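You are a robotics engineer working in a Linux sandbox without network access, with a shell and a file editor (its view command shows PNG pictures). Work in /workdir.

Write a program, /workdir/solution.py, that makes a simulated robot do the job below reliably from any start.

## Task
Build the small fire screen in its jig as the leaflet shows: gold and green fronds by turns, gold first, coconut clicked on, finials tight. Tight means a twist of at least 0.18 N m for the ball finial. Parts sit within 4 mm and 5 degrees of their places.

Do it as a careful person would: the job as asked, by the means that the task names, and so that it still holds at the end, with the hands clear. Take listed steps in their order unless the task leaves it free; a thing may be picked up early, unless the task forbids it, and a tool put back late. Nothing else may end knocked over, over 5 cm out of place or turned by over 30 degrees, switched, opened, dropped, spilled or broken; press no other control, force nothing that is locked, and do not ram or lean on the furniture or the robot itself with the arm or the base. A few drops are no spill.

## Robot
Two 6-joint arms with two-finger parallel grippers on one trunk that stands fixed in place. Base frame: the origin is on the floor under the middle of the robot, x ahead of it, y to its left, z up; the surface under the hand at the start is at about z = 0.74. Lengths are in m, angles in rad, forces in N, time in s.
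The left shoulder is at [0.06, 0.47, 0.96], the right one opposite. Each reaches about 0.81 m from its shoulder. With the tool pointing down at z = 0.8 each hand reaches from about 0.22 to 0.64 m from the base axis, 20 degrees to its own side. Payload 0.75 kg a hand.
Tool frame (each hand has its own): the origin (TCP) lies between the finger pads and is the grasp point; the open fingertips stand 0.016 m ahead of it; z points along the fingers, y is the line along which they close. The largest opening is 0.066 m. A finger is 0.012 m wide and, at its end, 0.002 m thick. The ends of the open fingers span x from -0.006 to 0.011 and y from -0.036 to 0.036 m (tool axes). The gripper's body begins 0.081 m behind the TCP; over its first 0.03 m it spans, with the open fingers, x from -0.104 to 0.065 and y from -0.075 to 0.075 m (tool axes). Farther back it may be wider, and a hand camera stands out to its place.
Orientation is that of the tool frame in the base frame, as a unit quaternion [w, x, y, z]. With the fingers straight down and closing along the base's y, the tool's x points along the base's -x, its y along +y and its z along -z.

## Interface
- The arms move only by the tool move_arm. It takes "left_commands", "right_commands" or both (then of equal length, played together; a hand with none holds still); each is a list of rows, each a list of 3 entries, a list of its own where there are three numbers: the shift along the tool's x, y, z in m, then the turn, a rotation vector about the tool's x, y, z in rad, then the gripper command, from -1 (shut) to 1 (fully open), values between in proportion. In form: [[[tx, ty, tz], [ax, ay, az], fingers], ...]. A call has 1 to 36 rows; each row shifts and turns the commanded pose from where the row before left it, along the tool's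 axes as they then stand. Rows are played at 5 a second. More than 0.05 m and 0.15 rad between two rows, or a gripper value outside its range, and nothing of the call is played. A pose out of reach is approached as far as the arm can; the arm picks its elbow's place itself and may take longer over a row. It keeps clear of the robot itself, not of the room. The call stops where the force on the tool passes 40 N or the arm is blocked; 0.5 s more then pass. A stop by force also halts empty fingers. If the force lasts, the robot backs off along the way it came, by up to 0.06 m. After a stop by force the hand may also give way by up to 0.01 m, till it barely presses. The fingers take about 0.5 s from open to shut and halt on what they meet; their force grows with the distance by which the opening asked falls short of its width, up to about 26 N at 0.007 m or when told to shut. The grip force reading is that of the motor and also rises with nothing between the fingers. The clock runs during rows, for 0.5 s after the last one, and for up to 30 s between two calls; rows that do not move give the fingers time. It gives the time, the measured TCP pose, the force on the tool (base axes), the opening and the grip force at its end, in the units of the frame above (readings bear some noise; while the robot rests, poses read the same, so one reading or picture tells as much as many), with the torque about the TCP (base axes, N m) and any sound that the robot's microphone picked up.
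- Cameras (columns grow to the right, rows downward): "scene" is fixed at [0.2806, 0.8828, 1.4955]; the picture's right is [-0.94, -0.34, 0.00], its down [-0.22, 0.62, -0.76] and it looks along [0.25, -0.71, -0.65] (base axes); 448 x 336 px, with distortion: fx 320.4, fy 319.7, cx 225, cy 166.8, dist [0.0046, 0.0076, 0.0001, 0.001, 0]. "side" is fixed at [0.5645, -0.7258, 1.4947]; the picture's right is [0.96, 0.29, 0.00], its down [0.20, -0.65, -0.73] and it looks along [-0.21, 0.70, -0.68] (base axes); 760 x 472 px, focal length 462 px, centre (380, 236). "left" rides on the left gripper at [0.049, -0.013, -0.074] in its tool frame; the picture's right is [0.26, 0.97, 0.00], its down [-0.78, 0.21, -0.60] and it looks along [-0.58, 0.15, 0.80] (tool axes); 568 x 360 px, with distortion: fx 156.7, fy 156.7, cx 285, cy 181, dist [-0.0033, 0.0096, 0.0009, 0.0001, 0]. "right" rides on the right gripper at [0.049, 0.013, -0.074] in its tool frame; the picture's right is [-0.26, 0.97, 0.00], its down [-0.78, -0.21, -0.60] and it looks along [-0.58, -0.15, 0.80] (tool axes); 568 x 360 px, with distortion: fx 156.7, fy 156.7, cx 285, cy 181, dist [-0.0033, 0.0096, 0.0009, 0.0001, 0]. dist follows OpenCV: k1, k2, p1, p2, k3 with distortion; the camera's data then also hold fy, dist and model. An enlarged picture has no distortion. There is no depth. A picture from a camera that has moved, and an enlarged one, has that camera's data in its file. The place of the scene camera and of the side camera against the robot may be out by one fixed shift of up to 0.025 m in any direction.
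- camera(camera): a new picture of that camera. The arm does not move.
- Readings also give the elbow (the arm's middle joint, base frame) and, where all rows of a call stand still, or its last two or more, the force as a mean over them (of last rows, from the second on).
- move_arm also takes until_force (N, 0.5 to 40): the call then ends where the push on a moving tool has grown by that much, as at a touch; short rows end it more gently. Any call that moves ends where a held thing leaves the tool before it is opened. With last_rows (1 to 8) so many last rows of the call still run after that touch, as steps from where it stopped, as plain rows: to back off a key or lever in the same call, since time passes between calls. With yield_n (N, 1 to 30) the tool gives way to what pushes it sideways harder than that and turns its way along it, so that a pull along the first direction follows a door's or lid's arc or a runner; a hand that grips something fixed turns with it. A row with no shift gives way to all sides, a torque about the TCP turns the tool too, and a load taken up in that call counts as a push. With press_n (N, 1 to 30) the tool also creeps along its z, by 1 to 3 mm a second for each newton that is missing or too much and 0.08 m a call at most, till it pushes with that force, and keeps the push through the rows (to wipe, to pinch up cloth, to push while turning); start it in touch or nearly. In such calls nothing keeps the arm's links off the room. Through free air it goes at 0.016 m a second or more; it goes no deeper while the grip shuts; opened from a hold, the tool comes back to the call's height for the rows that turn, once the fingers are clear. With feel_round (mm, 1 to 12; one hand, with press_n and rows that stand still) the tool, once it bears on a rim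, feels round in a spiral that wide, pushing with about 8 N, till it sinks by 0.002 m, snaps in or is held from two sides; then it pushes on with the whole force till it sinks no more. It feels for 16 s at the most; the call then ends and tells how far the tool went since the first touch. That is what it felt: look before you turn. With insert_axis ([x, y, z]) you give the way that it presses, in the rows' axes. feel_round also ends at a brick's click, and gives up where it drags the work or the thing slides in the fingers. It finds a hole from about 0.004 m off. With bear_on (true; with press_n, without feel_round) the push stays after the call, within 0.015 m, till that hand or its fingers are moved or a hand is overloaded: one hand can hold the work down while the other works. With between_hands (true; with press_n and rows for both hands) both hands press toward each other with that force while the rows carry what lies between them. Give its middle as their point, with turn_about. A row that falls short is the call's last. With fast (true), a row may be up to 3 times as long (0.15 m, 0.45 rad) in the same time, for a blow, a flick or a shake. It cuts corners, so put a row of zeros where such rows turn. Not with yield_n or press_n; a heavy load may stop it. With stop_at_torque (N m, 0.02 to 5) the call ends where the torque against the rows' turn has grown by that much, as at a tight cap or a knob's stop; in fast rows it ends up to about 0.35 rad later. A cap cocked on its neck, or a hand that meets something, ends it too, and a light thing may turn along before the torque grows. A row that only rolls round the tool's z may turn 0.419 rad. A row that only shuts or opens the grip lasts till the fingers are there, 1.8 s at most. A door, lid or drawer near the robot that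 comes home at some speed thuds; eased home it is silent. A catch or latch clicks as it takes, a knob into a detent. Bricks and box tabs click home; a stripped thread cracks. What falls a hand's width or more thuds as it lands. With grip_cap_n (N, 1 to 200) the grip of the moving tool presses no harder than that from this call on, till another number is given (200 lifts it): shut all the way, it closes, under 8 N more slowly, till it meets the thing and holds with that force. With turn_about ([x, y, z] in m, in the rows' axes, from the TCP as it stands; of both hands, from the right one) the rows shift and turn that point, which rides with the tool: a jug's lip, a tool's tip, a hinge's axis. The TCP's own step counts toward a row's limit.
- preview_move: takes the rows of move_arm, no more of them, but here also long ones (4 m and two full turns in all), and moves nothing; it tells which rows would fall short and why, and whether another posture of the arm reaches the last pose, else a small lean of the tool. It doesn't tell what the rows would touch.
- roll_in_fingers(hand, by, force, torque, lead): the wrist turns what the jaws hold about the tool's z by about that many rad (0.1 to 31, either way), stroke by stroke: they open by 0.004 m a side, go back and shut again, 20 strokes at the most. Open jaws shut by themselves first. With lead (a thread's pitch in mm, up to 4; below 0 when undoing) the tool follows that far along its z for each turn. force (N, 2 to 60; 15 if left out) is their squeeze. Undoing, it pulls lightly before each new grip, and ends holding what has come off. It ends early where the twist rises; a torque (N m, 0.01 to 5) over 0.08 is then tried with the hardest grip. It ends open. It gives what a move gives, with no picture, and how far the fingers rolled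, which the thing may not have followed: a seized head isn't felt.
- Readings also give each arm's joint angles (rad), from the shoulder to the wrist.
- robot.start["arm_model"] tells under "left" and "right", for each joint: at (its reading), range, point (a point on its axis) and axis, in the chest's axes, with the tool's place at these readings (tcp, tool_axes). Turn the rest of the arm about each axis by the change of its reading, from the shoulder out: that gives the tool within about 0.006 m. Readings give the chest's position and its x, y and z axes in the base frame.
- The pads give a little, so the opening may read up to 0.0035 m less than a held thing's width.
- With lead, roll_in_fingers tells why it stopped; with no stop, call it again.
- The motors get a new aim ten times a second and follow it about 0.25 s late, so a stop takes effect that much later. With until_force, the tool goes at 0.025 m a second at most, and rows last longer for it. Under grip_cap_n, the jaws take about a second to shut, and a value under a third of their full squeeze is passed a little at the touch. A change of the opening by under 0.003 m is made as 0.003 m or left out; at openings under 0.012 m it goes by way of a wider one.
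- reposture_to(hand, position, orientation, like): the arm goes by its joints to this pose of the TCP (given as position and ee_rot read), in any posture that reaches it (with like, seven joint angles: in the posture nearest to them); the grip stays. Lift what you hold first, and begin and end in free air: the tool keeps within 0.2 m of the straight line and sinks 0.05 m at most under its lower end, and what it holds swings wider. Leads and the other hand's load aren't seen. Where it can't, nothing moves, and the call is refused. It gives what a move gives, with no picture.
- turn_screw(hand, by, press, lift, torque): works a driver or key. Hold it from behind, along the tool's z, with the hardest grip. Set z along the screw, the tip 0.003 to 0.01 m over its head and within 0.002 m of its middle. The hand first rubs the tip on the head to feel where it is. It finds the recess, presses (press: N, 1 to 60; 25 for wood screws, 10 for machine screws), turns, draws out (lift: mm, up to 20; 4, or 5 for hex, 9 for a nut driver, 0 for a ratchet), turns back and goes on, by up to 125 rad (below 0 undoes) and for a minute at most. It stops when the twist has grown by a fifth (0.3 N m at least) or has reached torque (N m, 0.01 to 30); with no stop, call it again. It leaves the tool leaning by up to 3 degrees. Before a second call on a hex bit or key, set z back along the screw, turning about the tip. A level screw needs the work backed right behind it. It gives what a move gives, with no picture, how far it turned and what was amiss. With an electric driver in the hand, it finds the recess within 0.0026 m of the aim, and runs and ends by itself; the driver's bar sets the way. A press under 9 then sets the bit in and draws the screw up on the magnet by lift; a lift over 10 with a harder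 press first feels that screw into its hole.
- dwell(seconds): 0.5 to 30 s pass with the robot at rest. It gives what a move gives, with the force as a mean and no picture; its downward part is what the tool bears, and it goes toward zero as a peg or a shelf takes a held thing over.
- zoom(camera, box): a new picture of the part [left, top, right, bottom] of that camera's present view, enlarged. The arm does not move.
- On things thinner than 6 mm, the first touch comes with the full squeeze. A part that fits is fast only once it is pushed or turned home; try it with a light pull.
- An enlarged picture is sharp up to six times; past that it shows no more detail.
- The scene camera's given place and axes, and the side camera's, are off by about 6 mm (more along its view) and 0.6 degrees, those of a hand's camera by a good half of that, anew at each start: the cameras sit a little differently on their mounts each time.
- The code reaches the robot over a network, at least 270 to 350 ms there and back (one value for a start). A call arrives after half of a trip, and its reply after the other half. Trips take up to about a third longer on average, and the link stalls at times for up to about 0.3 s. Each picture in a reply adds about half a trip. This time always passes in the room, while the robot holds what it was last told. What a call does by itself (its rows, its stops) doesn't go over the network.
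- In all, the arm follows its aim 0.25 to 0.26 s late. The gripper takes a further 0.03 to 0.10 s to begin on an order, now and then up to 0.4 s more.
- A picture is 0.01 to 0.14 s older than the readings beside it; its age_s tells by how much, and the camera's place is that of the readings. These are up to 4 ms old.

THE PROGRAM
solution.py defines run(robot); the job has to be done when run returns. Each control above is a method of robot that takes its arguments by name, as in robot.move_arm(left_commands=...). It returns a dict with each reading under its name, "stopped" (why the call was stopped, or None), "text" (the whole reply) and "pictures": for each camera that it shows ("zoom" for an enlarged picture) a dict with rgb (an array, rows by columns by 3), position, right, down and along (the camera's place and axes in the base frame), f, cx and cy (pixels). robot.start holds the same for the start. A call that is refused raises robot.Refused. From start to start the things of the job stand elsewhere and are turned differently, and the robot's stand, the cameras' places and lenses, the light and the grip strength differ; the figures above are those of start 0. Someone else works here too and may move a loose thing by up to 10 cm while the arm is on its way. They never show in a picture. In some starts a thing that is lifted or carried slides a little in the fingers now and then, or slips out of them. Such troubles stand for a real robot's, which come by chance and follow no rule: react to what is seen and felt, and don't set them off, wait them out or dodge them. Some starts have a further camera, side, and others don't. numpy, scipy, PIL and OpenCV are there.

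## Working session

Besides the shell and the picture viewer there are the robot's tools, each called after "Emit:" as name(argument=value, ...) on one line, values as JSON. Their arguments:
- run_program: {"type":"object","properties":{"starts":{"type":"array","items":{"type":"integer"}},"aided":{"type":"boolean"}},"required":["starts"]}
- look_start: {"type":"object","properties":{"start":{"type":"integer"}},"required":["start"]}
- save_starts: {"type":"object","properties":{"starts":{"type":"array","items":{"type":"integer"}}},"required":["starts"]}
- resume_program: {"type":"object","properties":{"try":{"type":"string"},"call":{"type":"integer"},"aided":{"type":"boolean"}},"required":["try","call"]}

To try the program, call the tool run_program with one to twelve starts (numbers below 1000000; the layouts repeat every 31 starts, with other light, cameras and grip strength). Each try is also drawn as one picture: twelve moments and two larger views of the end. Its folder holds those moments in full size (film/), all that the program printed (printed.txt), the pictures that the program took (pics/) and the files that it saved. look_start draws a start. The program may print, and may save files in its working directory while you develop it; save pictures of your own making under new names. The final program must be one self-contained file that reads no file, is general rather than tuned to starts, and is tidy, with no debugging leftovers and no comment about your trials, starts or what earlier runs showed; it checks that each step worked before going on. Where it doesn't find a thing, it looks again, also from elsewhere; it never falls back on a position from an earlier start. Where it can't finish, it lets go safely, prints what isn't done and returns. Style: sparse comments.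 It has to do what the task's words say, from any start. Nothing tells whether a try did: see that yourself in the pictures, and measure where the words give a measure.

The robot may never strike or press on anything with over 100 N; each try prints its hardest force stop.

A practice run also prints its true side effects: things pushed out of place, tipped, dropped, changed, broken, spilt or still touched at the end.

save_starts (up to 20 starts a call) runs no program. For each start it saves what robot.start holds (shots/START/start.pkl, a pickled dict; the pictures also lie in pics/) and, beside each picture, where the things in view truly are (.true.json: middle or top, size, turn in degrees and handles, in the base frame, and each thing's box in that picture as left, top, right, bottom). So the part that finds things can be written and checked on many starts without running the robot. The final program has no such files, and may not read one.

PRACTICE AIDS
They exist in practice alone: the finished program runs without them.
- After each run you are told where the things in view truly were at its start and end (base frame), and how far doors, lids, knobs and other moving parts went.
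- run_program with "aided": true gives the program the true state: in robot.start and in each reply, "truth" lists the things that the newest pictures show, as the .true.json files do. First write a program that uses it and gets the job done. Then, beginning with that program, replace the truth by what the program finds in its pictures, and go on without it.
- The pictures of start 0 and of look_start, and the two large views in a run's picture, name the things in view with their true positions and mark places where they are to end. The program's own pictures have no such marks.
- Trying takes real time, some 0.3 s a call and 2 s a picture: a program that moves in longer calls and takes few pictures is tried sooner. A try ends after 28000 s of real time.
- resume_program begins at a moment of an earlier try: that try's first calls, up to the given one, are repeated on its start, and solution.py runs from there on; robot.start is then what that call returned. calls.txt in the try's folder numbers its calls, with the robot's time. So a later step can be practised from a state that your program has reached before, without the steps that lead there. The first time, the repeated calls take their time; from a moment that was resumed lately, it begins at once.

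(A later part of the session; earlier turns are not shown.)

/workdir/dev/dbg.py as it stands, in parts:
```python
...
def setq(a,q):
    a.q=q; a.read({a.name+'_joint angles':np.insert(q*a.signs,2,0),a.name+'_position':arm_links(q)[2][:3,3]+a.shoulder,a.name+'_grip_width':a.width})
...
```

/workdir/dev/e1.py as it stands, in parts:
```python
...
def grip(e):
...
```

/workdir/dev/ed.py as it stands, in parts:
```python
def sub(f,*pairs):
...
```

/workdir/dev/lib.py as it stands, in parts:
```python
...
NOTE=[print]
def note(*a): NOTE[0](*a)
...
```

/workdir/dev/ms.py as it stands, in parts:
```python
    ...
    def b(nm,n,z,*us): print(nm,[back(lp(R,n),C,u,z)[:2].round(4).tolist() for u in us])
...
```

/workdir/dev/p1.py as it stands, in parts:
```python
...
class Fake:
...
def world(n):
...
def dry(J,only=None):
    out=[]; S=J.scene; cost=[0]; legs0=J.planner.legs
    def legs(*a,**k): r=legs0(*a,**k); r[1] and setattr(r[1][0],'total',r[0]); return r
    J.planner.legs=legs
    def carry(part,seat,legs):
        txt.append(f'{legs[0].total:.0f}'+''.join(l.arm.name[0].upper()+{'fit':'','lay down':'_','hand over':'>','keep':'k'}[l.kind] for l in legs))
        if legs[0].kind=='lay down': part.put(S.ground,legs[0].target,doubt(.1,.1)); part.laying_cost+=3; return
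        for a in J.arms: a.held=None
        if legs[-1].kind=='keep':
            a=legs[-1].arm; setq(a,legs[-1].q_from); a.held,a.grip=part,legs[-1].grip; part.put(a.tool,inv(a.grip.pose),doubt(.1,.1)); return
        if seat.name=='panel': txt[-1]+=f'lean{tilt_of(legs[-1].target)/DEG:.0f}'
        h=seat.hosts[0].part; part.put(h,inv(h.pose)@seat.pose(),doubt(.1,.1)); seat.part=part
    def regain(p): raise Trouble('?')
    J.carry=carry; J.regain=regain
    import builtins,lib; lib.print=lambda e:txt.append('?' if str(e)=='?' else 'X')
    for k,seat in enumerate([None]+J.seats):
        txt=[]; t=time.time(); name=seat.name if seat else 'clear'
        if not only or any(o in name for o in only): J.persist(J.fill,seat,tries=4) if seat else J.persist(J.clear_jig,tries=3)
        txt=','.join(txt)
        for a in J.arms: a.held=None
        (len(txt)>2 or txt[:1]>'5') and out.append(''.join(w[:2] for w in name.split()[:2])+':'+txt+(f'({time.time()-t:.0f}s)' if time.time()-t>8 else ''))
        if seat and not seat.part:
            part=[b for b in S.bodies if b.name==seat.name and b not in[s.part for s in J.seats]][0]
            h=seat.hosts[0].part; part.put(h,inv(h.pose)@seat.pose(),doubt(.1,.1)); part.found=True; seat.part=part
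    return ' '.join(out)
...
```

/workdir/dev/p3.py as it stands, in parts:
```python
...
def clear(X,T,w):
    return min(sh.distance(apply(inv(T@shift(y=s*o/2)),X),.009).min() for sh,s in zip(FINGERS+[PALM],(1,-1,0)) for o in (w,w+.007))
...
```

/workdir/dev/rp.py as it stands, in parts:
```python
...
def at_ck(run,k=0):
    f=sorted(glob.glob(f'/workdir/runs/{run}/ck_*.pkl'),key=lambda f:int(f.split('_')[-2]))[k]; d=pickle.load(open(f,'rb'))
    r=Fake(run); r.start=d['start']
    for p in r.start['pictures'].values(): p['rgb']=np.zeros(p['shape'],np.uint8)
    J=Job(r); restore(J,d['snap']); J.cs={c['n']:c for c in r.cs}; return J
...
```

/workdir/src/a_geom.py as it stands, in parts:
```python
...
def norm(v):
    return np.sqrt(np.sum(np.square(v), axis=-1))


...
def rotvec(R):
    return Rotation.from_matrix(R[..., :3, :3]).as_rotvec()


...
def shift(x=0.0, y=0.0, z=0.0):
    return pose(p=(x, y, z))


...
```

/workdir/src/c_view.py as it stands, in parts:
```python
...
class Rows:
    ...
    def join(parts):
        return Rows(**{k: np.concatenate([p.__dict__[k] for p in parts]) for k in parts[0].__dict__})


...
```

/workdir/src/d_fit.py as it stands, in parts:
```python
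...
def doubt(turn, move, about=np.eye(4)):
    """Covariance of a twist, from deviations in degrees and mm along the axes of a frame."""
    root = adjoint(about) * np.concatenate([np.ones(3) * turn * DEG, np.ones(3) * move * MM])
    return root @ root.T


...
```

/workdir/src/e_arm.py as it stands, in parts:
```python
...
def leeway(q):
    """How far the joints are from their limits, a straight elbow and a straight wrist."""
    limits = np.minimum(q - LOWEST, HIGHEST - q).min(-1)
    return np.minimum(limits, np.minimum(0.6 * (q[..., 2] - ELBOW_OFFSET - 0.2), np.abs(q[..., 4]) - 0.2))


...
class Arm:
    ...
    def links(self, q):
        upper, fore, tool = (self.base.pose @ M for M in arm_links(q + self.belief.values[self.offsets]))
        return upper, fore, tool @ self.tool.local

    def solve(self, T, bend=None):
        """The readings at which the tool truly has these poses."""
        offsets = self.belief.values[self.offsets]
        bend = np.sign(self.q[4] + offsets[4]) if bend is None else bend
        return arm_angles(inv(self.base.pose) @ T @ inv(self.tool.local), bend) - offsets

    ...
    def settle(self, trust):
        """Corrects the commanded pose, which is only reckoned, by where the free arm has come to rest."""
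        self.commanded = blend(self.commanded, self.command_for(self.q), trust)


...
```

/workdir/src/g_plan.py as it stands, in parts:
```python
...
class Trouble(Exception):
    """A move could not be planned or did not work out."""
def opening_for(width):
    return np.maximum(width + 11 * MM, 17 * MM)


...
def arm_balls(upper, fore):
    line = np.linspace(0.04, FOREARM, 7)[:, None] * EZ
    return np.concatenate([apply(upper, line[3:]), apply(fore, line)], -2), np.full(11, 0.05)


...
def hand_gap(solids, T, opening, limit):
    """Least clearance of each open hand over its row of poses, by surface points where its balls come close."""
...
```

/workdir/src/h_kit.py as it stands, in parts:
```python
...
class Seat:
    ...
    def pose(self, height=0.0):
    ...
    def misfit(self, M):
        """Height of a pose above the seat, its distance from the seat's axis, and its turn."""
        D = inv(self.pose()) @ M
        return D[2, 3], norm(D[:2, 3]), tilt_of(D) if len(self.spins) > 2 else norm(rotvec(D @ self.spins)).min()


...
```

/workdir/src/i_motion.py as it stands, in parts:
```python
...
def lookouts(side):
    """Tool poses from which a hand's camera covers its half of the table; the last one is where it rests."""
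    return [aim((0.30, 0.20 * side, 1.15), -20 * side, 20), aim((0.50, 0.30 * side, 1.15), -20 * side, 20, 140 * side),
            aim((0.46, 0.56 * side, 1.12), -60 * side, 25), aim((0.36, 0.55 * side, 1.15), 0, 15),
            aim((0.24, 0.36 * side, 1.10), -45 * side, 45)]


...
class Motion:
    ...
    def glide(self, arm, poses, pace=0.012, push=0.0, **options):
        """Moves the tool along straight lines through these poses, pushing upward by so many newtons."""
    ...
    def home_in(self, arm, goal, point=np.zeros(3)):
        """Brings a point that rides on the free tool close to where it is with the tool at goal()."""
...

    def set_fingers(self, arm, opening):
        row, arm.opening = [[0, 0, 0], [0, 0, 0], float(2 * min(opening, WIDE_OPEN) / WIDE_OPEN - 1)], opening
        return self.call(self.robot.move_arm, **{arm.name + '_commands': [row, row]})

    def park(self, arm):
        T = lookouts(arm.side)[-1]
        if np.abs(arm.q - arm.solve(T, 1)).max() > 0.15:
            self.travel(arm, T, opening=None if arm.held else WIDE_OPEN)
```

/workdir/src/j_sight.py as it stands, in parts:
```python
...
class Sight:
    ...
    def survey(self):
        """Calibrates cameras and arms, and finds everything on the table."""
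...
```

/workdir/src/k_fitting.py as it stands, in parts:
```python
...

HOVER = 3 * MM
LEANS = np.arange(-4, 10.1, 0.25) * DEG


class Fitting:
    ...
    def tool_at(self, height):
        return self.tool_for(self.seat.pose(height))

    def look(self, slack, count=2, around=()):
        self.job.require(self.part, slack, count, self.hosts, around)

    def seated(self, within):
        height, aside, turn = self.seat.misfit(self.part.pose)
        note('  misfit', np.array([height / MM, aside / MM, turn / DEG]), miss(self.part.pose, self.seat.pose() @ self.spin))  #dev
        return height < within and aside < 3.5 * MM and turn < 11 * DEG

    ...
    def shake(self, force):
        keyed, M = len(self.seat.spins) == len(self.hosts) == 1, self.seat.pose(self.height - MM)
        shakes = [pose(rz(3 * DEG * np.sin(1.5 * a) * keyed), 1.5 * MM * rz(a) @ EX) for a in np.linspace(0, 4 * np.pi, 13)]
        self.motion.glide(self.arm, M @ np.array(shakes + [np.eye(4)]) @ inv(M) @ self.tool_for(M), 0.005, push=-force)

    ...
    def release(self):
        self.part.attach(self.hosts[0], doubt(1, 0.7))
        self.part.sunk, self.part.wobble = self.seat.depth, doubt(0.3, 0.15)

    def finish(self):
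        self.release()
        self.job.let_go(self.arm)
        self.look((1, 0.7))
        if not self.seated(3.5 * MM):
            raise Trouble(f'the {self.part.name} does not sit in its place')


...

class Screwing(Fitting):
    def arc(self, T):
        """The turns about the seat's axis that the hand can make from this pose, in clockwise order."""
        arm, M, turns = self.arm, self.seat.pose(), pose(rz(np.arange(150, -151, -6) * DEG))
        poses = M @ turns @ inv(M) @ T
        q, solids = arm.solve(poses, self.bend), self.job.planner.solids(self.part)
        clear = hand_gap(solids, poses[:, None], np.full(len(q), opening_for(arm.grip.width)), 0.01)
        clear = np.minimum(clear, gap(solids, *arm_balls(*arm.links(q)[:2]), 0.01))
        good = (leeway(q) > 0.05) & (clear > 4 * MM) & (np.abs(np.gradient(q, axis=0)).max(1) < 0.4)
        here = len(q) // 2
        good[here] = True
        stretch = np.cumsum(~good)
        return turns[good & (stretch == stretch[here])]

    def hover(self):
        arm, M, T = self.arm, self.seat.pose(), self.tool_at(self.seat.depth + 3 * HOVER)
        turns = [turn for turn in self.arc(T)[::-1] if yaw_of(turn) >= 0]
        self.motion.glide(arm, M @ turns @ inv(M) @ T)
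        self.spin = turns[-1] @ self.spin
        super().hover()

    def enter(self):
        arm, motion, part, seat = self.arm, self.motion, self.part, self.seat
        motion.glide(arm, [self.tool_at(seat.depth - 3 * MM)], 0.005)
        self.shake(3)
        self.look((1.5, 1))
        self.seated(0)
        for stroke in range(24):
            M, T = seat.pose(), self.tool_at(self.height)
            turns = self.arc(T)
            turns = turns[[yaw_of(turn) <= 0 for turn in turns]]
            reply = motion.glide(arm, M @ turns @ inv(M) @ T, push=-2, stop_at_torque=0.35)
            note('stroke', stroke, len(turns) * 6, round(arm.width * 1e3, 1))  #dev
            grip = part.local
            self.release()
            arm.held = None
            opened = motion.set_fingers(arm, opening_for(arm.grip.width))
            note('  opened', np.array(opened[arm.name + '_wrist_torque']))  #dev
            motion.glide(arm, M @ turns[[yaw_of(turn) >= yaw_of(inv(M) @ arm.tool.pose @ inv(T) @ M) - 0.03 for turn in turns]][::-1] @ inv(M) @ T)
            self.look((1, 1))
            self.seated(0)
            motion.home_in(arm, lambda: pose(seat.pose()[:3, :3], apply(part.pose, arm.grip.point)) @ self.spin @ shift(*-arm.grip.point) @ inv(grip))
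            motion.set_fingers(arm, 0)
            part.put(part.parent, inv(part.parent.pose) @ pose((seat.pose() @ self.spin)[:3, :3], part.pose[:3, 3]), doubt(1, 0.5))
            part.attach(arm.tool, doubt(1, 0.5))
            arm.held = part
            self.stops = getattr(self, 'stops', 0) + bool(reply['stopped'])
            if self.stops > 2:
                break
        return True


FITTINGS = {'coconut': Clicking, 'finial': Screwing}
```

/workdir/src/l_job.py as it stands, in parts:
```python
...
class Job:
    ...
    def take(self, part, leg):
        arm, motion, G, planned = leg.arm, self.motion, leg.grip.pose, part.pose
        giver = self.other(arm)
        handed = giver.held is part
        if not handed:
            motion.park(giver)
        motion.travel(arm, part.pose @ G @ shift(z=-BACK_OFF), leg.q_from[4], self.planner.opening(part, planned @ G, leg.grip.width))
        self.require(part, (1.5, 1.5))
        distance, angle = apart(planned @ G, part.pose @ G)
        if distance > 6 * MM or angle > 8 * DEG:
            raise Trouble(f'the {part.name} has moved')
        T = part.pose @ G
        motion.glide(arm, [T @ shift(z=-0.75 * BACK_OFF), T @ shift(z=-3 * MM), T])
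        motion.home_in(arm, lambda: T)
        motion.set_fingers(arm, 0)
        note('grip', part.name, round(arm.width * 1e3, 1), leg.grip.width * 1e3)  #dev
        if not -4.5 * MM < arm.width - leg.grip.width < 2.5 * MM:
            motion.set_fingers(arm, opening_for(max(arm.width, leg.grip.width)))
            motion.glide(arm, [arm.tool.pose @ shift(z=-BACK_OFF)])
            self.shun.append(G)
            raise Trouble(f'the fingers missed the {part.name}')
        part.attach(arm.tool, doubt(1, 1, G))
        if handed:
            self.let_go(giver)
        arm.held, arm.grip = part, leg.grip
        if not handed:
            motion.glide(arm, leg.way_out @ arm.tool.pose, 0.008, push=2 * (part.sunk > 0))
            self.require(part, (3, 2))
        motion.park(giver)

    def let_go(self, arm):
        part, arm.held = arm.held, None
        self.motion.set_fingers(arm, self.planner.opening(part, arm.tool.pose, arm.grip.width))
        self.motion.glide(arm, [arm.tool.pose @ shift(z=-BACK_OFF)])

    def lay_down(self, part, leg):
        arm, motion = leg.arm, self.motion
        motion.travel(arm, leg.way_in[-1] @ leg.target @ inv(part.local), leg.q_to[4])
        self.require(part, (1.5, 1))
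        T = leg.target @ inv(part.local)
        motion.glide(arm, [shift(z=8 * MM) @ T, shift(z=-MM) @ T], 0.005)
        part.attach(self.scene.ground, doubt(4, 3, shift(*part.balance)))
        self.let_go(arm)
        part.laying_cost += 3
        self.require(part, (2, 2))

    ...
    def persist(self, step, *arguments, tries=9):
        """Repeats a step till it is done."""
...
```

```bash
cd /workdir; cat dev/lib.py dev/dbg.py dev/rec.py dev/rp.py dev/cl.py dev/ed.py lg st; sed -n 1,80p src/d_fit.py; ls runs | tr '\n' ' '; df -h /workdir | tail -1
```

```text
import os
os.environ['OPENBLAS_NUM_THREADS']='1'
import glob,pickle,json,re,time,sys
NOTE=[print]
def note(*a): NOTE[0](*a)
for _f in sorted(glob.glob('/workdir/src/[a-y]_*.py')): exec(compile(open(_f).read(),_f,'exec'))
from ms import tile,rect
exec(open('/workdir/dev/dbg.py').read())
def calls(run):
    out=[];f=open(f'/workdir/runs/{run}/calls.pkl','rb')
    try:
        while 1: out.append(pickle.load(f))
    except EOFError: pass
    files=sorted([x for x in glob.glob(f'/workdir/runs/{run}/pics/*.png') if '/000_' not in x],key=lambda s:int(s.split('/')[-1].split('_')[0]))
    k=0;last=None
    for c in out:
        if 'left_position' in c['r']: last=c['r']
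        c['last']=last
        if c['name'] in('zoom','camera') and k<len(files): c['file']=files[k];k+=1
    return out
def getview(c):
    p=dict(list(c['r']['pictures'].values())[0]); p['rgb']=np.ascontiguousarray(cv2.imread(c['file'])[:,:,::-1])
    return mkview(p,c['kw']['camera'])
def mkview(p,cam):
    p=dict(p)
    if 'dist' in p:
        K=np.array([[p['f'],0,p['cx']-.5],[0,p['fy'],p['cy']-.5],[0,0,1]]);K2=K.copy();K2[1,1]=p['f']
        p['rgb']=cv2.undistort(p['rgb'],K,np.array(p['dist']),None,K2)
    v=View(p,cam); v.p=p; return v
def draw(view,p,scale=1,good=None):
    im=cv2.resize(view.rgb[:,:,::-1],None,fx=scale,fy=scale,interpolation=cv2.INTER_CUBIC)
    for k,u in enumerate(p.uv):
        x,y=np.round((u+.5)*scale-.5).astype(int)
        col=((0,255,0) if p.rim[k] else (255,255,0)) if good is None or good[k] else (255,0,255)
        if 0<=y<im.shape[0] and 0<=x<im.shape[1]: im[y:y+2,x:x+2]=col
    return im
def planar(x,y,yaw,z=TABLE_Z): return pose(rz(yaw),(x,y,z))
def from_truth(tr):
    "rack poses from the true part places"
    g=lambda n:[t for t in tr if t['name']==n]; c=lambda n:np.array(g(n)[0]['centre'])
    out={}
    yaw=(g('plain copper rail')[0]['yaw']+90)*DEG
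    out['rail_rack']=planar(*c('plain copper rail')[:2],yaw)@shift(.045)
    for col,sg in(('gold',1),('green',-1)):
        yaw=np.median([t['yaw']+90 for t in tr if col in t['name']])*DEG
        out[col+'_rack']=planar(*c(f'arching {col} frond')[:2],yaw)@shift(-.035,-sg*.047)
    u=g('copper upright'); out['foot_rack']=planar(*np.mean([t['centre'][:2] for t in u],0),(u[0]['yaw']+90)*DEG)
    out['panel_rack']=planar(*c('brass mesh panel')[:2],g('brass mesh panel')[0]['yaw']*DEG)
    return out
"dev helpers that the #dev lines call"
np.set_printoptions(suppress=True,linewidth=200,precision=2)
SHOW=[None]
def miss(A,B): return f'{np.round((A[:3,3]-B[:3,3])*1e3,1)}mm {np.round(rotvec(A[:3,:3]@B[:3,:3].T)/DEG,1)}deg'
def describe(leg):
    g=leg.grip; t=lambda q:round(np.arccos(-arm_links(q)[2][2,2])/DEG)
    return f'{leg.kind} {leg.arm.name} at {np.round(g.point*1e3).astype(int).tolist()} tilt {t(leg.q_from)}>{t(leg.q_to)} lee {leeway(leg.q_from):.2f} {leeway(leg.q_to):.2f} q4 {leg.q_from[4]:.1f} {leg.q_to[4]:.1f}'
def show(scene,views,part,matches,state):
    new=scene.belief.values; M=part.pose; scene.belief.values=state[0]; M0=part.pose; scene.belief.values=new
    note('look',part.name,[v.camera for v in views],miss(M,M0),' '.join(f'{getattr(b,"name","f")[:9]}:{m[0]:.2f}/{m[1]:.0f}' for b,m in matches.items() if m[1]>0))
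    if SHOW[0] and views and any(m[1] for m in matches.values()):
        seen,like=scene.last; ims=[]; k=0; P={}
        for v,_,p,_ in seen: p.like=like[k:k+len(p)]; k+=len(p); P.setdefault(v,[]).append(p)
        for v in views:
            if v in P: p=Rows.join(P[v]); ims.append(draw(v,p,1,p.like>.1))
            else: ims.append(v.rgb[:,:,::-1])
        cv2.imwrite(SHOW[0](),tile([cv2.resize(i,(568,353),interpolation=cv2.INTER_AREA) if i.shape[1]>600 else i for i in ims],2),[1,88])
def snapshot(J):
    S=J.scene; ix=lambda b:None if b is None else 'ground' if b is S.ground else S.bodies.index(b) if b in S.bodies else 'tool'
    return dict(belief=S.belief.state(),bodies=[(ix(b.parent),b.found,getattr(b,'sunk',0),b.wobble) for b in S.bodies],seats=[ix(s.part) for s in J.seats],
      casts={c:l.cast for c,l in J.sight.lenses.items()},
      arms=[({k:getattr(a,k,None) for k in 'play_slots opening sense q commanded width grip'.split()},ix(a.held)) for a in J.arms])
def restore(J,d):
    S=J.scene; S.belief.restore(d['belief']); ob=lambda i:None if i is None else S.ground if i in('ground','tool') else S.bodies[i]
    for b,(p,b.found,b.sunk,b.wobble) in zip(S.bodies,d['bodies']): b.parent=ob(p)
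    for s,i in zip(J.seats,d['seats']): s.part=ob(i)
    for c,l in J.sight.lenses.items(): l.cast=d['casts'][c]
    for a,(v,h) in zip(J.arms,d['arms']):
        a.__dict__.update(v); a.held=ob(h); setq(a,a.q)
def setq(a,q):
    a.q=q; a.read({a.name+'_joint angles':np.insert(q*a.signs,2,0),a.name+'_position':arm_links(q)[2][:3,3]+a.shoulder,a.name+'_grip_width':a.width})
def track(paths,reply):
    import inspect
    with open('track.pkl','ab') as f:
        for a,p in paths.items(): pickle.dump(dict(arm=a.name,want=p[-1],q=a.q,sense=a.sense,push=a.push.copy(),held=a.held and a.held.name,F=reply[a.name+'_wrist_force'],T=reply[a.name+'_wrist_torque'],by=[sys._getframe(k).f_code.co_name for k in(2,3)],n=len(p),cmd=a.commanded),f)
def sounds(reply): return ' '.join(l for l in reply['text'].split('\n') if not re.match('left|right|chest|time_s|stops so|$',l) and 'picture' not in l)[:110]
"records all calls of a run"
import os,pickle,time,numpy as np,cv2
class Rec:
    def __init__(s,robot,n=0):
        s.robot=robot; s.lastname=''; s.start=robot.start; s.Refused=robot.Refused; s.n=n; s.t0=time.time(); s.time=robot.start.get('time_s',0); s.truth=robot.start.get('truth')
        s.num=int(os.getcwd().split('start')[-1].split('_')[0])
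        s.f=open('log.txt','w'); s.save('start',{},robot.start)
    def log(s,*a):
        print(f'[{s.n} {s.time:.0f}s c{time.process_time():.0f}]',*a,file=s.f,flush=True)
    def save(s,name,kw,r):
        d={k:v for k,v in r.items() if k!='pictures'}
        d['pictures']={c:{k:v for k,v in p.items() if k!='rgb'} for c,p in r.get('pictures',{}).items()}
        with open('calls.pkl','ab') as f: pickle.dump(dict(name=name,kw=kw,r=d,n=s.n,wall=time.time()-s.t0),f)
    def __getattr__(s,name):
        if name.startswith('_'): raise AttributeError(name)
        def call(**kw):
            try: r=getattr(s.robot,name)(**kw)
            except s.Refused as e: s.log('REFUSED',name,e); raise
            s.lastname=name; s.n+=1; s.time=r.get('time_s',s.time)
            if r.get('truth'): s.truth=r['truth']
            if r['stopped']: s.log('STOP',name,r['stopped'])
            s.save(name,kw,r); return r
        return call
"offline state from a run's checkpoint"
from lib import *
from p1 import Fake
def at_ck(run,k=0):
    f=sorted(glob.glob(f'/workdir/runs/{run}/ck_*.pkl'),key=lambda f:int(f.split('_')[-2]))[k]; d=pickle.load(open(f,'rb'))
    r=Fake(run); r.start=d['start']
    for p in r.start['pictures'].values(): p['rgb']=np.zeros(p['shape'],np.uint8)
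    J=Job(r); restore(J,d['snap']); J.cs={c['n']:c for c in r.cs}; return J
def view_of(J,n,move=True):
    c=J.cs[n]; cam=c['kw']['camera']
    if move:
        for a in J.arms: a.read(c['last']); a.pictured=True
    p=dict(c['r']['pictures']['zoom']); p['rgb']=np.ascontiguousarray(cv2.imread(c['file'])[:,:,::-1])
    v=View(p,cam,J.sight.frame(cam),J.sight.robot_solids()); v.cast=J.sight.lenses[cam].cast; return v
def body(J,name,k=0): return [b for b in J.scene.bodies if b.name==name][k]
import pickle,sys
def calls(run):
    f=open(f'/workdir/runs/{run}/calls.pkl','rb'); out=[]
    while True:
        try: out.append(pickle.load(f))
        except EOFError: return out
if __name__=='__main__':
    import numpy as np
    np.set_printoptions(suppress=True,linewidth=200,precision=3)
    for c in calls(sys.argv[1]):
        if int(sys.argv[2])<=c['n']<=int(sys.argv[3]) and c['name']!='zoom':
            for a in ('left','right'):
                if a+'_commands' in c['kw'] or c['kw'].get('hand')==a:
                    r=c['r']; print(c['n'],c['name'],a,len(c['kw'].get(a+'_commands',[])),*[np.array(r[a+k]) for k in('_position','_joint angles','_wrist_force','_wrist_torque','_grip_width')],r['stopped'])
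def sub(f,*pairs):
    f='/workdir/src/'+f+'.py' if '/' not in f else f; s=open(f).read()
    for a,b in zip(pairs[::2],pairs[1::2]):
        if isinstance(a,tuple):
            i=s.index(a[0]); j=s.index(a[1],i+1) if a[1] else len(s); s=s[:i]+b+s[j:]
        else:
            assert a in s,('missing',a); s=s.replace(a,b)
    open(f,'w').write(s)
#!/bin/bash
# lg run [from-pattern] [n] : compact log
grep -v "] find\|] register\|survey {" /workdir/runs/$1/log.txt | grep -A${3:-40} -m1 -- "${2:-=====}" | sed -E "s/^\[([0-9]+) [0-9]+s c[0-9]+\]/\1/; s/'(.)(cene|ight|eft|ide)',? ?/\1/g; s/ f:[0-9.\/]+//g; s/ +/ /g; s/\[ /[/g; s/ \]/]/g; s/mm//; s/deg//" | cut -c1-${4:-150}
#!/bin/bash
# st prefix : one line per run
for d in /workdir/runs/$1*; do echo "${d##*start}: $(grep -c ===== $d/log.txt) $(tail -1 $d/log.txt | cut -c1-110) | $(grep -E 'TROUBLE|REFUSED' $d/log.txt | sed -E 's/^\[([0-9]+) [0-9]+s c[0-9]+\] TROUBLE/\1/; s/ the / /g' | cut -c1-60 | head -${2:-6} | tr '\n' ';')"; done
# ---------------------------------------------------------------- estimation

STRAY = 0.05


def adjoint(M):
    A = np.zeros((6, 6))
    A[:3, :3] = A[3:, 3:] = M[:3, :3]
    A[3:, :3] = cross(M[:3, 3], M[:3, :3].T).T
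    return A


def doubt(turn, move, about=np.eye(4)):
    """Covariance of a twist, from deviations in degrees and mm along the axes of a frame."""
    root = adjoint(about) * np.concatenate([np.ones(3) * turn * DEG, np.ones(3) * move * MM])
    return root @ root.T


def block(slot):
    return slice(6 * slot, 6 * slot + 6)


class Belief:
    """All uncertain poses and joint offsets, in slots of six unknowns, with their joint covariance."""

    def __init__(self):
        self.values, self.P = [], np.zeros((0, 0))

    def add(self, value, covariance):
        self.values.append(value)
        self.P = np.pad(self.P, (0, 6))
        self.P[-6:, -6:] = covariance
        return len(self.values) - 1

    def assign(self, slot, value, covariance, rates=None):
        """Gives a slot a new value whose error is rates times the old errors, plus a fresh one."""
        rates = np.zeros((6, len(self.P))) if rates is None else rates
        shared, i = rates @ self.P, block(slot)
        self.P[i], self.P[:, i] = shared, shared.T
        self.P[i, i] = shared @ rates.T + covariance
        self.values[slot] = value

    def fade(self, old, new, keep, covariance):
        rates = np.zeros((6, len(self.P)))
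        rates[:, block(old)] = keep * np.eye(6)
        self.assign(new, blend(np.eye(4), self.values[old], keep), (1 - keep ** 2) * covariance, rates)

    def modes(self, rates):
        """Independent changes of the unknowns, each of one deviation, that show in the given rates."""
        used = np.flatnonzero(rates.any(0))
        basis = rates[:, used] if len(rates) < len(used) else np.eye(len(used))
        shared = self.P[:, used] @ basis.T
        power, axes = np.linalg.eigh(basis @ shared[used])
        return shared @ axes[:, power > 1e-12] / np.sqrt(power[power > 1e-12])

    def nudge(self, start, change):
        self.values = [v + d if v.ndim == 1 else v @ pose(rot(d[:3]), rot(d[:3] / 2) @ d[3:])
                       for v, d in zip(start, change.reshape(-1, 6))]

    def retract(self, slot, value, covariance):
        """Takes back nearly all the weight of a guess that a slot was given."""
        D, shared = inv(self.values[slot]) @ value, self.P[:, block(slot)]
        gain = shared @ np.linalg.inv(shared[block(slot)] - 1.02 * covariance - 1e-12 * np.eye(6))
        self.nudge(self.values, gain @ np.concatenate([rotvec(D), rot(-rotvec(D) / 2) @ D[:3, 3]]))
        self.P = self.P - gain @ shared.T

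    def state(self):
        return list(self.values), self.P.copy()

    def restore(self, state):
        self.values, self.P = list(state[0]), state[1].copy()


class Frame:
    """A pose that rides on its parent: a slot of the belief, or a fixed offset."""

    def __init__(self, belief, parent, slot=None, offset=None, shape=None):
        self.belief, self.parent, self.slot, self.offset, self.shape = belief, parent, slot, offset, shape

    @property
003_start4 004_start0 004_start1 004_start2 004_start3 005_start0 005_start1 005_start12 005_start13 005_start2 005_start3 005_start5 005_start6 006_start0 006_start1 006_start2 006_start3 006_start5 007_start31 007_start32 007_start33 007_start34 007_start35 007_start36 007_start37 007_start38 007_start39 007_start40 007_start41 007_start42 008_start33 008_start37 008_start38 009_start31 009_start34 009_start38 009_start42 010_start31 010_start34 010_start38 010_start42 /dev/vda        252G  2.9G   79G   4% /
```

```bash
cd /workdir/src; PYTHONPATH=../dev python - <<'E'
from ed import sub
sub('l_job',"""        if not legs:
            self.planner.daring = min(self.planner.daring + MM, 3 * MM)
            raise""","""        if not legs or legs[-1].kind == 'keep':
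            self.planner.daring = min(self.planner.daring + MM, 3 * MM)
        if not legs:
            raise""")
E
cat > ../dev/cfg.py <<'E'
def go(J,r,ck):
    if not J.scene.jig.found: J.sight.survey(); ck('survey'); J.persist(J.clear_jig); ck('clear')
    S=J.seats; frame=r.num in ()
    for group in ([S[:3],S[13:]] if frame else [S[:3],S[3:13],S[13:]]):
        for seat in group:
            if not seat.part:
                ok=J.persist(J.fill,seat,tries=6); ck(seat.name+('' if ok else ' GAVE UP'))
                if not ok: break
        if not ok and (group is S[:3] or any(a.held for a in J.arms)): return
    for a in J.arms: J.motion.park(a)
E
cat > ../dev/p5.py <<'E'
"kinematic run: perfect tracking, no pictures"
from p1 import *
import lib,traceback
def getworld(n):
    if '_' not in n: return world(n)
    from rp import at_ck
    return at_ck(n.replace('_','_start'))
def kin(J,only,log):
    M=J.motion; clock=[0]; want=[0]
    def reply(stop=None,text=''): return {'stopped':stop,'text':text,**{a+k:[0,0,0] for a in('left','right') for k in('_wrist_force','_wrist_torque')}}
    def play(paths,opening=None,**o):
        clock[0]+=.2*max(map(len,paths.values()))+.9
        for a,p in paths.items():
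            if opening is not None: a.width=a.opening=opening
            setq(a,p[-1])
        M.heard+=' click'
        return reply('torque' if 'stop_at_torque' in o else None)
    def call(control,**k):
        if 'like' in k: a=J.sight.hands[k['hand']]; setq(a,np.delete(k['like'],2)*a.signs); clock[0]+=3
        return reply()
    def fingers(a,o): a.opening=o; a.width=o or want[0]; setq(a,a.q); clock[0]+=1.5; return reply()
    take=J.take
    def take2(part,leg): want[0]=leg.grip.width; log.append(leg.arm.name[0].upper()+{'fit':'','lay down':'_','hand over':'>','keep':'k'}[leg.kind]); take(part,leg)
    def press(a,f):
        if a.held and a.held.name=='coconut': setq(a,a.solve(shift(z=-J.seats[12].misfit(a.held.pose)[0])@a.tool.pose))
        M.heard+=' click'; return reply()
    def check(*a,**k): clock[0]+=2; return True
    M.play,M.call,M.set_fingers,M.press,J.take,J.sight.check=play,call,fingers,press,take2,check
    M.robot.reposture_to=M.robot.move_arm=M.robot.dwell=None
    def hunt(p): raise Trouble('?')
    J.sight.hunt=hunt; lib.print=lambda e:log.append('!'+str(e).replace('the ','')[:28]+'!')
    out=[]
    for seat in [None]+J.seats:
        name=seat.name if seat else 'clear'; t=time.time(); log.clear()
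        if not only or any(o in name for o in only):
            ok=J.persist(J.fill,seat,tries=6) if seat else J.persist(J.clear_jig,tries=4)
            if len(log)>2 or not ok or time.time()-t>8: out.append(''.join(w[:2] for w in name.split()[:2])+':'+''.join(log)+('' if ok else ' FAIL')+(f'({time.time()-t:.0f}s)' if time.time()-t>8 else ''))
        if seat and not seat.part:
            for a in J.arms: a.held=None; a.width=.066; setq(a,a.solve(lookouts(a.side)[-1],1))
            part=[b for b in J.scene.bodies if b.name==seat.name and b not in[s.part for s in J.seats]][0]
            h=seat.hosts[0].part; part.put(h,inv(h.pose)@seat.pose(),doubt(.1,.1)); part.found=True; seat.part=part
    return ' '.join(out)+f' sim {clock[0]:.0f}'
if __name__=='__main__':
  ns=[a for a in sys.argv[1:] if a[0].isdigit()]
  for n in ns:
    J=getworld(n); NOTE[0]=print if len(ns)==1 else lambda *a:0; t=time.time()
    try: print(n,J.scene.jig.pose[:2,3],kin(J,[a for a in sys.argv[1:] if not a[0].isdigit()],[]),'cpu',round(time.time()-t),flush=True)
    except Exception: print(n,traceback.format_exc()[-600:])
E
cat > ../dev/kin <<'E'
#!/bin/bash
cd /workdir/dev; python p5.py ${A:-31 32 33 34 35 36} "$@" > /tmp/o1 2>&1 & python p5.py ${B:-37 38 39 40 41 42} "$@" >/tmp/o2 2>&1; wait; cat /tmp/o1 /tmp/o2 | tail -30
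E
chmod +x ../dev/kin; cd ../dev; A="38 31" B="40 32" ./kin
```

```text
38 [0.54 0.16] fi:L!left arm cannot follow a str!L!left arm cannot follow a str!L!left arm cannot follow a str!L!left arm cannot follow a str!L!left arm cannot follow a str!L!left arm cannot follow a str! FAIL fi:L!finial does not sit in its p!L!finial does not sit in its p!L!finial does not sit in its p!L!finial does not sit in its p!L!finial does not sit in its p!L!finial does not sit in its p! FAIL sim 1933 cpu 65
31 [0.54 0.12] fi:L!left arm cannot follow a str!L!left arm cannot follow a str!L!left arm cannot follow a str!L!left arm cannot follow a str!L!left arm cannot follow a str!L!left arm cannot follow a str! FAIL(20s) fi:R!finial does not sit in its p!R!finial does not sit in its p!R!finial does not sit in its p!R!finial does not sit in its p!R!finial does not sit in its p!R!finial does not sit in its p! FAIL sim 1898 cpu 72
40 [0.54 0.22] drgr:R>LkR(9s) fi:L!left arm cannot follow a str!L!left arm cannot follow a str!L!left arm cannot follow a str!L!left arm cannot follow a str!L!left arm cannot follow a str!L!left arm cannot follow a str! FAIL(13s) fi:L!finial does not sit in its p!L!finial does not sit in its p!L!finial does not sit in its p!L!finial does not sit in its p!L!finial does not sit in its p!L!finial does not sit in its p! FAIL sim 1933 cpu 76
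32 [0.59 0.02] fi:R_L!finial does not sit in its p!L!finial does not sit in its p!L!finial does not sit in its p!L!finial does not sit in its p!L!finial does not sit in its p! FAIL(11s) fi:L_R!finial does not sit in its p!R!finial does not sit in its p!R!finial does not sit in its p!R!finial does not sit in its p!R!finial does not sit in its p! FAIL sim 1827 cpu 66
```

```bash
cd /workdir/dev; python p5.py 38 finial 2>&1 | cut -c1-170 | head -32
```

```text
plan finial [4.] ['fit left at [0, 0, 28] tilt 51>51 lee 0.10 0.71 q4 0.3 1.0']
plan finial [1.47] ['fit left at [0, 0, 28] tilt 15>15 lee 0.30 0.40 q4 0.9 1.5']
travel left 2 23 [ 0. -0.  0.]mm [ 0. -0. -0.]deg [-1.09  0.81  1.12 -0.04  0.96 -0.06]
  glide 0.0 [ 0. -0.  0.]mm [-0. -0. -0.]deg [0 0 0] [0 0 0] 
grip finial 26.6 26.6
  glide 0 [0. 0. 0.]mm [-0. -0. -0.]deg [0 0 0] [0 0 0] 
travel left 3 29 [ 0.  0. -0.]mm [ 0. -0. -0.]deg [-0.28  0.36  0.96 -0.06  1.57  0.04]
  glide 0.0 [ 0.  0. -0.]mm [ 0. -0.  0.]deg [0 0 0] [0 0 0] 
  glide 0.0 [ 0.  0. -0.]mm [ 0. -0.  0.]deg [0 0 0] [0 0 0] 
  glide 0.0 [0. 0. 0.]mm [ 0. -0.  0.]deg [0 0 0] [0 0 0] 
  glide -3 [ 0.  0. -0.]mm [ 0. -0. -0.]deg [0 0 0] [0 0 0] 
  misfit [6. 0. 0.] [0. 0. 6.]mm [ 0. -0. -0.]deg
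  glide -2 [ 0. -0. -0.]mm [-0. -0. -0.]deg [0 0 0] [0 0 0] 
stroke 0 156 26.6
  opened [0 0 0]
  glide 0.0 [ 0.  0. -0.]mm [ 0. -0. -0.]deg [0 0 0] [0 0 0] 
  misfit [6. 0. 0.] [ 0. -0.  6.]mm [   0.   -0. -150.]deg
  glide -2 [ 0. -0. -0.]mm [-0. -0. -0.]deg [0 0 0] [0 0 0] 
stroke 1 156 26.6
  opened [0 0 0]
  glide 0.0 [ 0.  0. -0.]mm [ 0. -0. -0.]deg [0 0 0] [0 0 0] 
  misfit [6. 0. 0.] [ 0. -0.  6.]mm [   0.   -0. -150.]deg
  glide -2 [ 0. -0. -0.]mm [-0. -0. -0.]deg [0 0 0] [0 0 0] 
stroke 2 156 26.6
  opened [0 0 0]
  glide 0.0 [ 0.  0. -0.]mm [ 0. -0. -0.]deg [0 0 0] [0 0 0] 
  misfit [6. 0. 0.] [ 0. -0.  6.]mm [   0.   -0. -150.]deg
TROUBLE the left arm cannot follow a straight line
plan finial [5.4] ['fit left at [0, 0, 28] tilt 51>51 lee 0.10 0.71 q4 0.3 1.0']
plan finial [1.] ['fit left at [0, 0, 28] tilt 27>25 lee 0.52 0.55 q4 1.3 1.2']
travel left 3 23 [ 0. -0. -0.]mm [-0. -0. -0.]deg [-0.18  0.18  1.18 -0.27  1.39  0.56]
  glide 0.0 [ 0. -0. -0.]mm [-0.  0. -0.]deg [0 0 0] [0 0 0] 
```

```bash
cd /workdir/src; PYTHONPATH=../dev python - <<'E'
from ed import sub
sub('k_fitting',("class Screwing(Fitting):","FITTINGS ="),'''class Screwing(Fitting):
    """Sets a finial on its thread and turns it stroke by stroke, the hand circling about the upright's axis."""

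    def arc(self, T):
        """The turns about the seat's axis that the hand can make from this pose, in clockwise order."""
        arm, M, angles = self.arm, self.seat.pose(), np.arange(120, -121, -6) * DEG
        poses = M @ pose(rz(angles)) @ inv(M) @ T
        q, solids = arm.solve(poses, self.bend), self.job.planner.solids(self.part)
        clear = hand_gap(solids, poses[:, None], np.full(len(q), opening_for(arm.grip.width)), 0.01)
        clear = np.minimum(clear, gap(solids, *arm_balls(*arm.links(q)[:2]), 0.01))
        free = np.minimum(leeway(q), leeway(arm.solve(shift(z=0.02) @ poses, self.bend)))
        good = (free > 0.05) & (clear > 4 * MM) & (np.abs(np.gradient(q, axis=0)).max(1) < 0.4) | (angles == 0)
        stretch = np.cumsum(~good)
        return angles[good & (stretch == stretch[angles == 0])]

    def circle(self, angles, height):
        return self.seat.pose(height) @ pose(rz(angles)) @ self.grasp

    def hover(self):
        self.grasp = self.spin @ inv(self.part.local)
        angles = self.arc(self.circle(0, 0))
        self.motion.glide(self.arm, self.circle(angles[angles >= 0][::-1], self.seat.depth + 3 * HOVER))
        self.spin, self.angles = pose(rz(angles[0])) @ self.spin, angles - angles[0]
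        super().hover()

    def stroke(self):
        """Turns the finial till the arc ends or the twist rises, and goes back with open fingers; true if it rose."""
        arm, motion, poses = self.arm, self.motion, self.circle(self.angles, self.height)
        reply = motion.glide(arm, poses, push=-3, stop_at_torque=TWIST)
        reached = norm(rotvec(inv(poses) @ arm.tool.pose)).argmin()
        if arm.held:
            self.release()
        width = arm.width  #dev
        opened = motion.set_fingers(arm, opening_for(arm.grip.width))
        note('stroke', reached * 6, len(poses) * 6 - 6, round(width * 1e3, 1), reply[arm.name + '_gripper_force'], np.array(reply[arm.name + '_wrist_torque']), np.array(opened[arm.name + '_wrist_torque']))  #dev
        motion.glide(arm, poses[reached::-1])
        arm.settle(0.35)
        self.look((1, 1))
        return bool(reply['stopped'])

    def enter(self):
        self.motion.glide(self.arm, [self.tool_at(self.seat.depth - 4 * MM)], 0.005)
        self.shake(3)
        self.look((1.5, 1))
        self.grasp, stops = self.spin @ inv(self.part.local), 0
        if not self.seated(self.seat.depth + MM):
            return False
        for _ in range(int(14 * np.pi / max(-self.angles[-1], 1))):
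            stops = stops + 1 if self.stroke() else 0
            if not self.seated(self.seat.depth + MM) or stops > 2:
                break
            self.motion.home_in(self.arm, lambda: self.circle(0, self.height))
            self.motion.set_fingers(self.arm, 0, TWIST_GRIP)
        return True


''',
"HOVER = 3 * MM\n","HOVER = 3 * MM\nTWIST, TWIST_GRIP = 0.25, 200\n",
"""        self.part.sunk, self.part.wobble = self.seat.depth, doubt(0.3, 0.15)
""","""        self.arm.held, self.part.sunk, self.part.wobble = None, self.seat.depth, doubt(0.3, 0.15)
""","self.job.let_go(self.arm)","self.job.let_go(self.arm, self.part)")
sub('l_job',"""    def let_go(self, arm):
        part, arm.held = arm.held, None
""","""    def let_go(self, arm, part):
        arm.held = None
""","self.let_go(giver)","self.let_go(giver, part)","        self.let_go(arm)\n","        self.let_go(arm, part)\n")
sub('i_motion',"def set_fingers(self, arm, opening):","def set_fingers(self, arm, opening, force=200):","**{arm.name + '_commands': [row, row]})","grip_cap_n=force, **{arm.name + '_commands': [row, row]})")
E
cd ../dev; ./kin finial coconut
```

```text
  File "/workdir/src/k_fitting.py", line 163, in enter
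    stops = stops + 1 if self.stroke() else 0
                         ~~~~~~~~~~~^^
  File "/workdir/src/k_fitting.py", line 149, in stroke
    note('stroke', reached * 6, len(poses) * 6 - 6, round(width * 1e3, 1), reply[arm.name + '_gripper_force'], np.array(reply[arm.name + '_wrist_torque']), np.array(opened[arm.name + '_wrist_torque']))  #dev
                                                                           ~~~~~^^^^^^^^^^^^^^^^^^^^^^^^^^^^^
KeyError: 'left_gripper_force'

41 ne 52, in run
    if self.enter():
       ~~~~~~~~~~^^
  File "/workdir/src/k_fitting.py", line 163, in enter
    stops = stops + 1 if self.stroke() else 0
                         ~~~~~~~~~~~^^
  File "/workdir/src/k_fitting.py", line 149, in stroke
    note('stroke', reached * 6, len(poses) * 6 - 6, round(width * 1e3, 1), reply[arm.name + '_gripper_force'], np.array(reply[arm.name + '_wrist_torque']), np.array(opened[arm.name + '_wrist_torque']))  #dev
                                                                           ~~~~~^^^^^^^^^^^^^^^^^^^^^^^^^^^^^
KeyError: 'left_gripper_force'

42 ne 52, in run
    if self.enter():
       ~~~~~~~~~~^^
  File "/workdir/src/k_fitting.py", line 163, in enter
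    stops = stops + 1 if self.stroke() else 0
                         ~~~~~~~~~~~^^
  File "/workdir/src/k_fitting.py", line 149, in stroke
    note('stroke', reached * 6, len(poses) * 6 - 6, round(width * 1e3, 1), reply[arm.name + '_gripper_force'], np.array(reply[arm.name + '_wrist_torque']), np.array(opened[arm.name + '_wrist_torque']))  #dev
                                                                           ~~~~~^^^^^^^^^^^^^^^^^^^^^^^^^^^^^
KeyError: 'left_gripper_force'
```

```bash
cd /workdir/dev; PYTHONPATH=. python - <<'E'
from ed import sub
sub('/workdir/dev/p5.py',"('_wrist_force','_wrist_torque')","('_wrist_force','_wrist_torque','_gripper_force')",
"    def check(*a,**k): clock[0]+=2; return True","""    def check(p,*a,**k):
        if p.name=='finial' and isinstance(p.parent,Body): p.put(p.parent,at(z=225.6),doubt(1,1))
        clock[0]+=2; return True""",
"        return reply('torque'","        if o and log[-1][0]!='~': log.extend(['','~%d'%(6*max(map(len,paths.values())))])\n        return reply('torque'")
E
./kin finial coconut | cut -c1-260
```

```text
TypeError: kin.<locals>.fingers() takes 2 positional arguments but 3 were given

41 l_job.py", line 124, in fill
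    self.carry(part, seat, legs)
    ~~~~~~~~~~^^^^^^^^^^^^^^^^^^
  File "/workdir/src/l_job.py", line 103, in carry
    FITTINGS.get(seat.name, Fitting)(self, seat, leg).run()
    ~~~~~~~~~~~~~~~~~~~~~~~~~~~~~~~~~~~~~~~~~~~~~~~~~~~~~^^
  File "/workdir/src/k_fitting.py", line 52, in run
    if self.enter():
       ~~~~~~~~~~^^
  File "/workdir/src/k_fitting.py", line 167, in enter
    self.motion.set_fingers(self.arm, 0, TWIST_GRIP)
    ~~~~~~~~~~~~~~~~~~~~~~~^^^^^^^^^^^^^^^^^^^^^^^^^
TypeError: kin.<locals>.fingers() takes 2 positional arguments but 3 were given

42 l_job.py", line 124, in fill
    self.carry(part, seat, legs)
    ~~~~~~~~~~^^^^^^^^^^^^^^^^^^
  File "/workdir/src/l_job.py", line 103, in carry
    FITTINGS.get(seat.name, Fitting)(self, seat, leg).run()
    ~~~~~~~~~~~~~~~~~~~~~~~~~~~~~~~~~~~~~~~~~~~~~~~~~~~~~^^
  File "/workdir/src/k_fitting.py", line 52, in run
    if self.enter():
       ~~~~~~~~~~^^
  File "/workdir/src/k_fitting.py", line 167, in enter
    self.motion.set_fingers(self.arm, 0, TWIST_GRIP)
    ~~~~~~~~~~~~~~~~~~~~~~~^^^^^^^^^^^^^^^^^^^^^^^^^
TypeError: kin.<locals>.fingers() takes 2 positional arguments but 3 were given
```

```bash
cd /workdir/dev; sed -i 's/def fingers(a,o):/def fingers(a,o,f=0):/; s/traceback.format_exc()\[-600:\]/" ".join(traceback.format_exc()[-300:].split())/' p5.py; ./kin finial coconut | cut -c1-260
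```

```text
31 [0.54 0.12] fi:L~162 fi:R~96 sim 255 cpu 8
32 [0.59 0.02] fi:R_L~114 fi:R~102 sim 265 cpu 8
33 [0.54 0.01] fi:R_L~126 fi:R~114 sim 278 cpu 9
34 [0.53 0.1 ] fi:L~162!left arm cannot follow a str!L~180!left arm cannot follow a str!L~180!left arm cannot follow a str!L~180!left arm cannot follow a str!L~180!left arm cannot follow a str!L~180!left arm cannot follow a str! FAIL(17s) fi:R~96 sim 707 cpu 2
35 [0.59 0.05] fi:L~120 fi:R~102 sim 245 cpu 5
36 [0.54 0.11] fi:L~156!left arm cannot follow a str!L~168 fi:R~90 sim 346 cpu 8
37 [0.54 0.12] fi:L~174 fi:R~90 sim 260 cpu 8
38 [0.54 0.16] fi:L~204!left arm cannot follow a str!L~204!left arm cannot follow a str!L~204!left arm cannot follow a str!L~204!left arm cannot follow a str!L~204!left arm cannot follow a str!L~204!left arm cannot follow a str! FAIL fi:L~96 sim 730 cpu 12
39 [0.54 0.11] fi:L~174!left arm cannot follow a str!L~180!left arm cannot follow a str!L~180!left arm cannot follow a str!L~180!left arm cannot follow a str!L~180!left arm cannot follow a str!L~180!left arm cannot follow a str! FAIL(19s) fi:R~96 sim 710 cpu 2
40 [0.54 0.22] fi:L~204!left arm cannot follow a str!L~204!left arm cannot follow a str!L~204!left arm cannot follow a str!L~204!left arm cannot follow a str!L~204!left arm cannot follow a str!L~204!left arm cannot follow a str! FAIL(11s) fi:L~90 sim 695 cpu 1
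41 [0.58 0.11] fi:L~132 fi:R~84 sim 261 cpu 6
42 [0.54 0.11] fi:L~180!left arm cannot follow a str!L~180!left arm cannot follow a str!L~180!left arm cannot follow a str!L~180!left arm cannot follow a str!L~180!left arm cannot follow a str!L~180!left arm cannot follow a str! FAIL fi:L_R~96 sim 745 cpu 13
```

```bash
cd /workdir/src; PYTHONPATH=../dev python - <<'E'
from ed import sub
sub('k_fitting',"free = np.minimum(leeway(q), leeway(arm.solve(shift(z=0.02) @ poses, self.bend)))",
"free = leeway(arm.solve(np.array([poses, shift(z=0.02) @ poses, poses @ shift(z=-BACK_OFF)]), self.bend)).min(0)")
E
cat > ../dev/cfg.py <<'E'
def go(J,r,ck):
    import lib
    lib.TWIST_GRIP=(200,15,10)[r.num%3]
    if not J.scene.jig.found: J.sight.survey(); ck('survey'); J.persist(J.clear_jig); ck('clear')
    S=J.seats; frame=r.num in (43,44,45)
    for k,group in enumerate([S[:3],S[13:]] if frame else [S[:3],S[3:13]]):
        for seat in group:
            ok=True
            if not seat.part:
                ok=J.persist(J.fill,seat,tries=5); ck(seat.name+('' if ok else ' GAVE UP'))
                if not ok: break
        if not ok and (k==0 or any(a.held for a in J.arms)): return
    for a in J.arms: J.motion.park(a)
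E
cd ../dev; ./kin finial | cut -c1-200
```

```text
31 [0.54 0.12] fi:L~144 fi:R~96 sim 179 cpu 2
32 [0.59 0.02] fi:R_L~114 fi:R~102 sim 204 cpu 3
33 [0.54 0.01] fi:R_L~132 fi:R~114 sim 211 cpu 4
34 [0.53 0.1 ] fi:L~150 fi:R~96 sim 181 cpu 2
35 [0.59 0.05] fi:L~120 fi:R~102 sim 186 cpu 1
36 [0.54 0.11] fi:L~144 fi:R~90 sim 178 cpu 1
37 [0.54 0.12] fi:L~162 fi:R~90 sim 179 cpu 2
38 [0.54 0.16] fi:L~162 fi:R~90 sim 184 cpu 1
39 [0.54 0.11] fi:L~156 fi:R~96 sim 182 cpu 2
40 [0.54 0.22] fi:L~180 fi:L~90 sim 184 cpu 1
41 [0.58 0.11] fi:L~132 fi:R~84 sim 182 cpu 1
42 [0.54 0.11] fi:L~168 fi:R~96 sim 187 cpu 1
```

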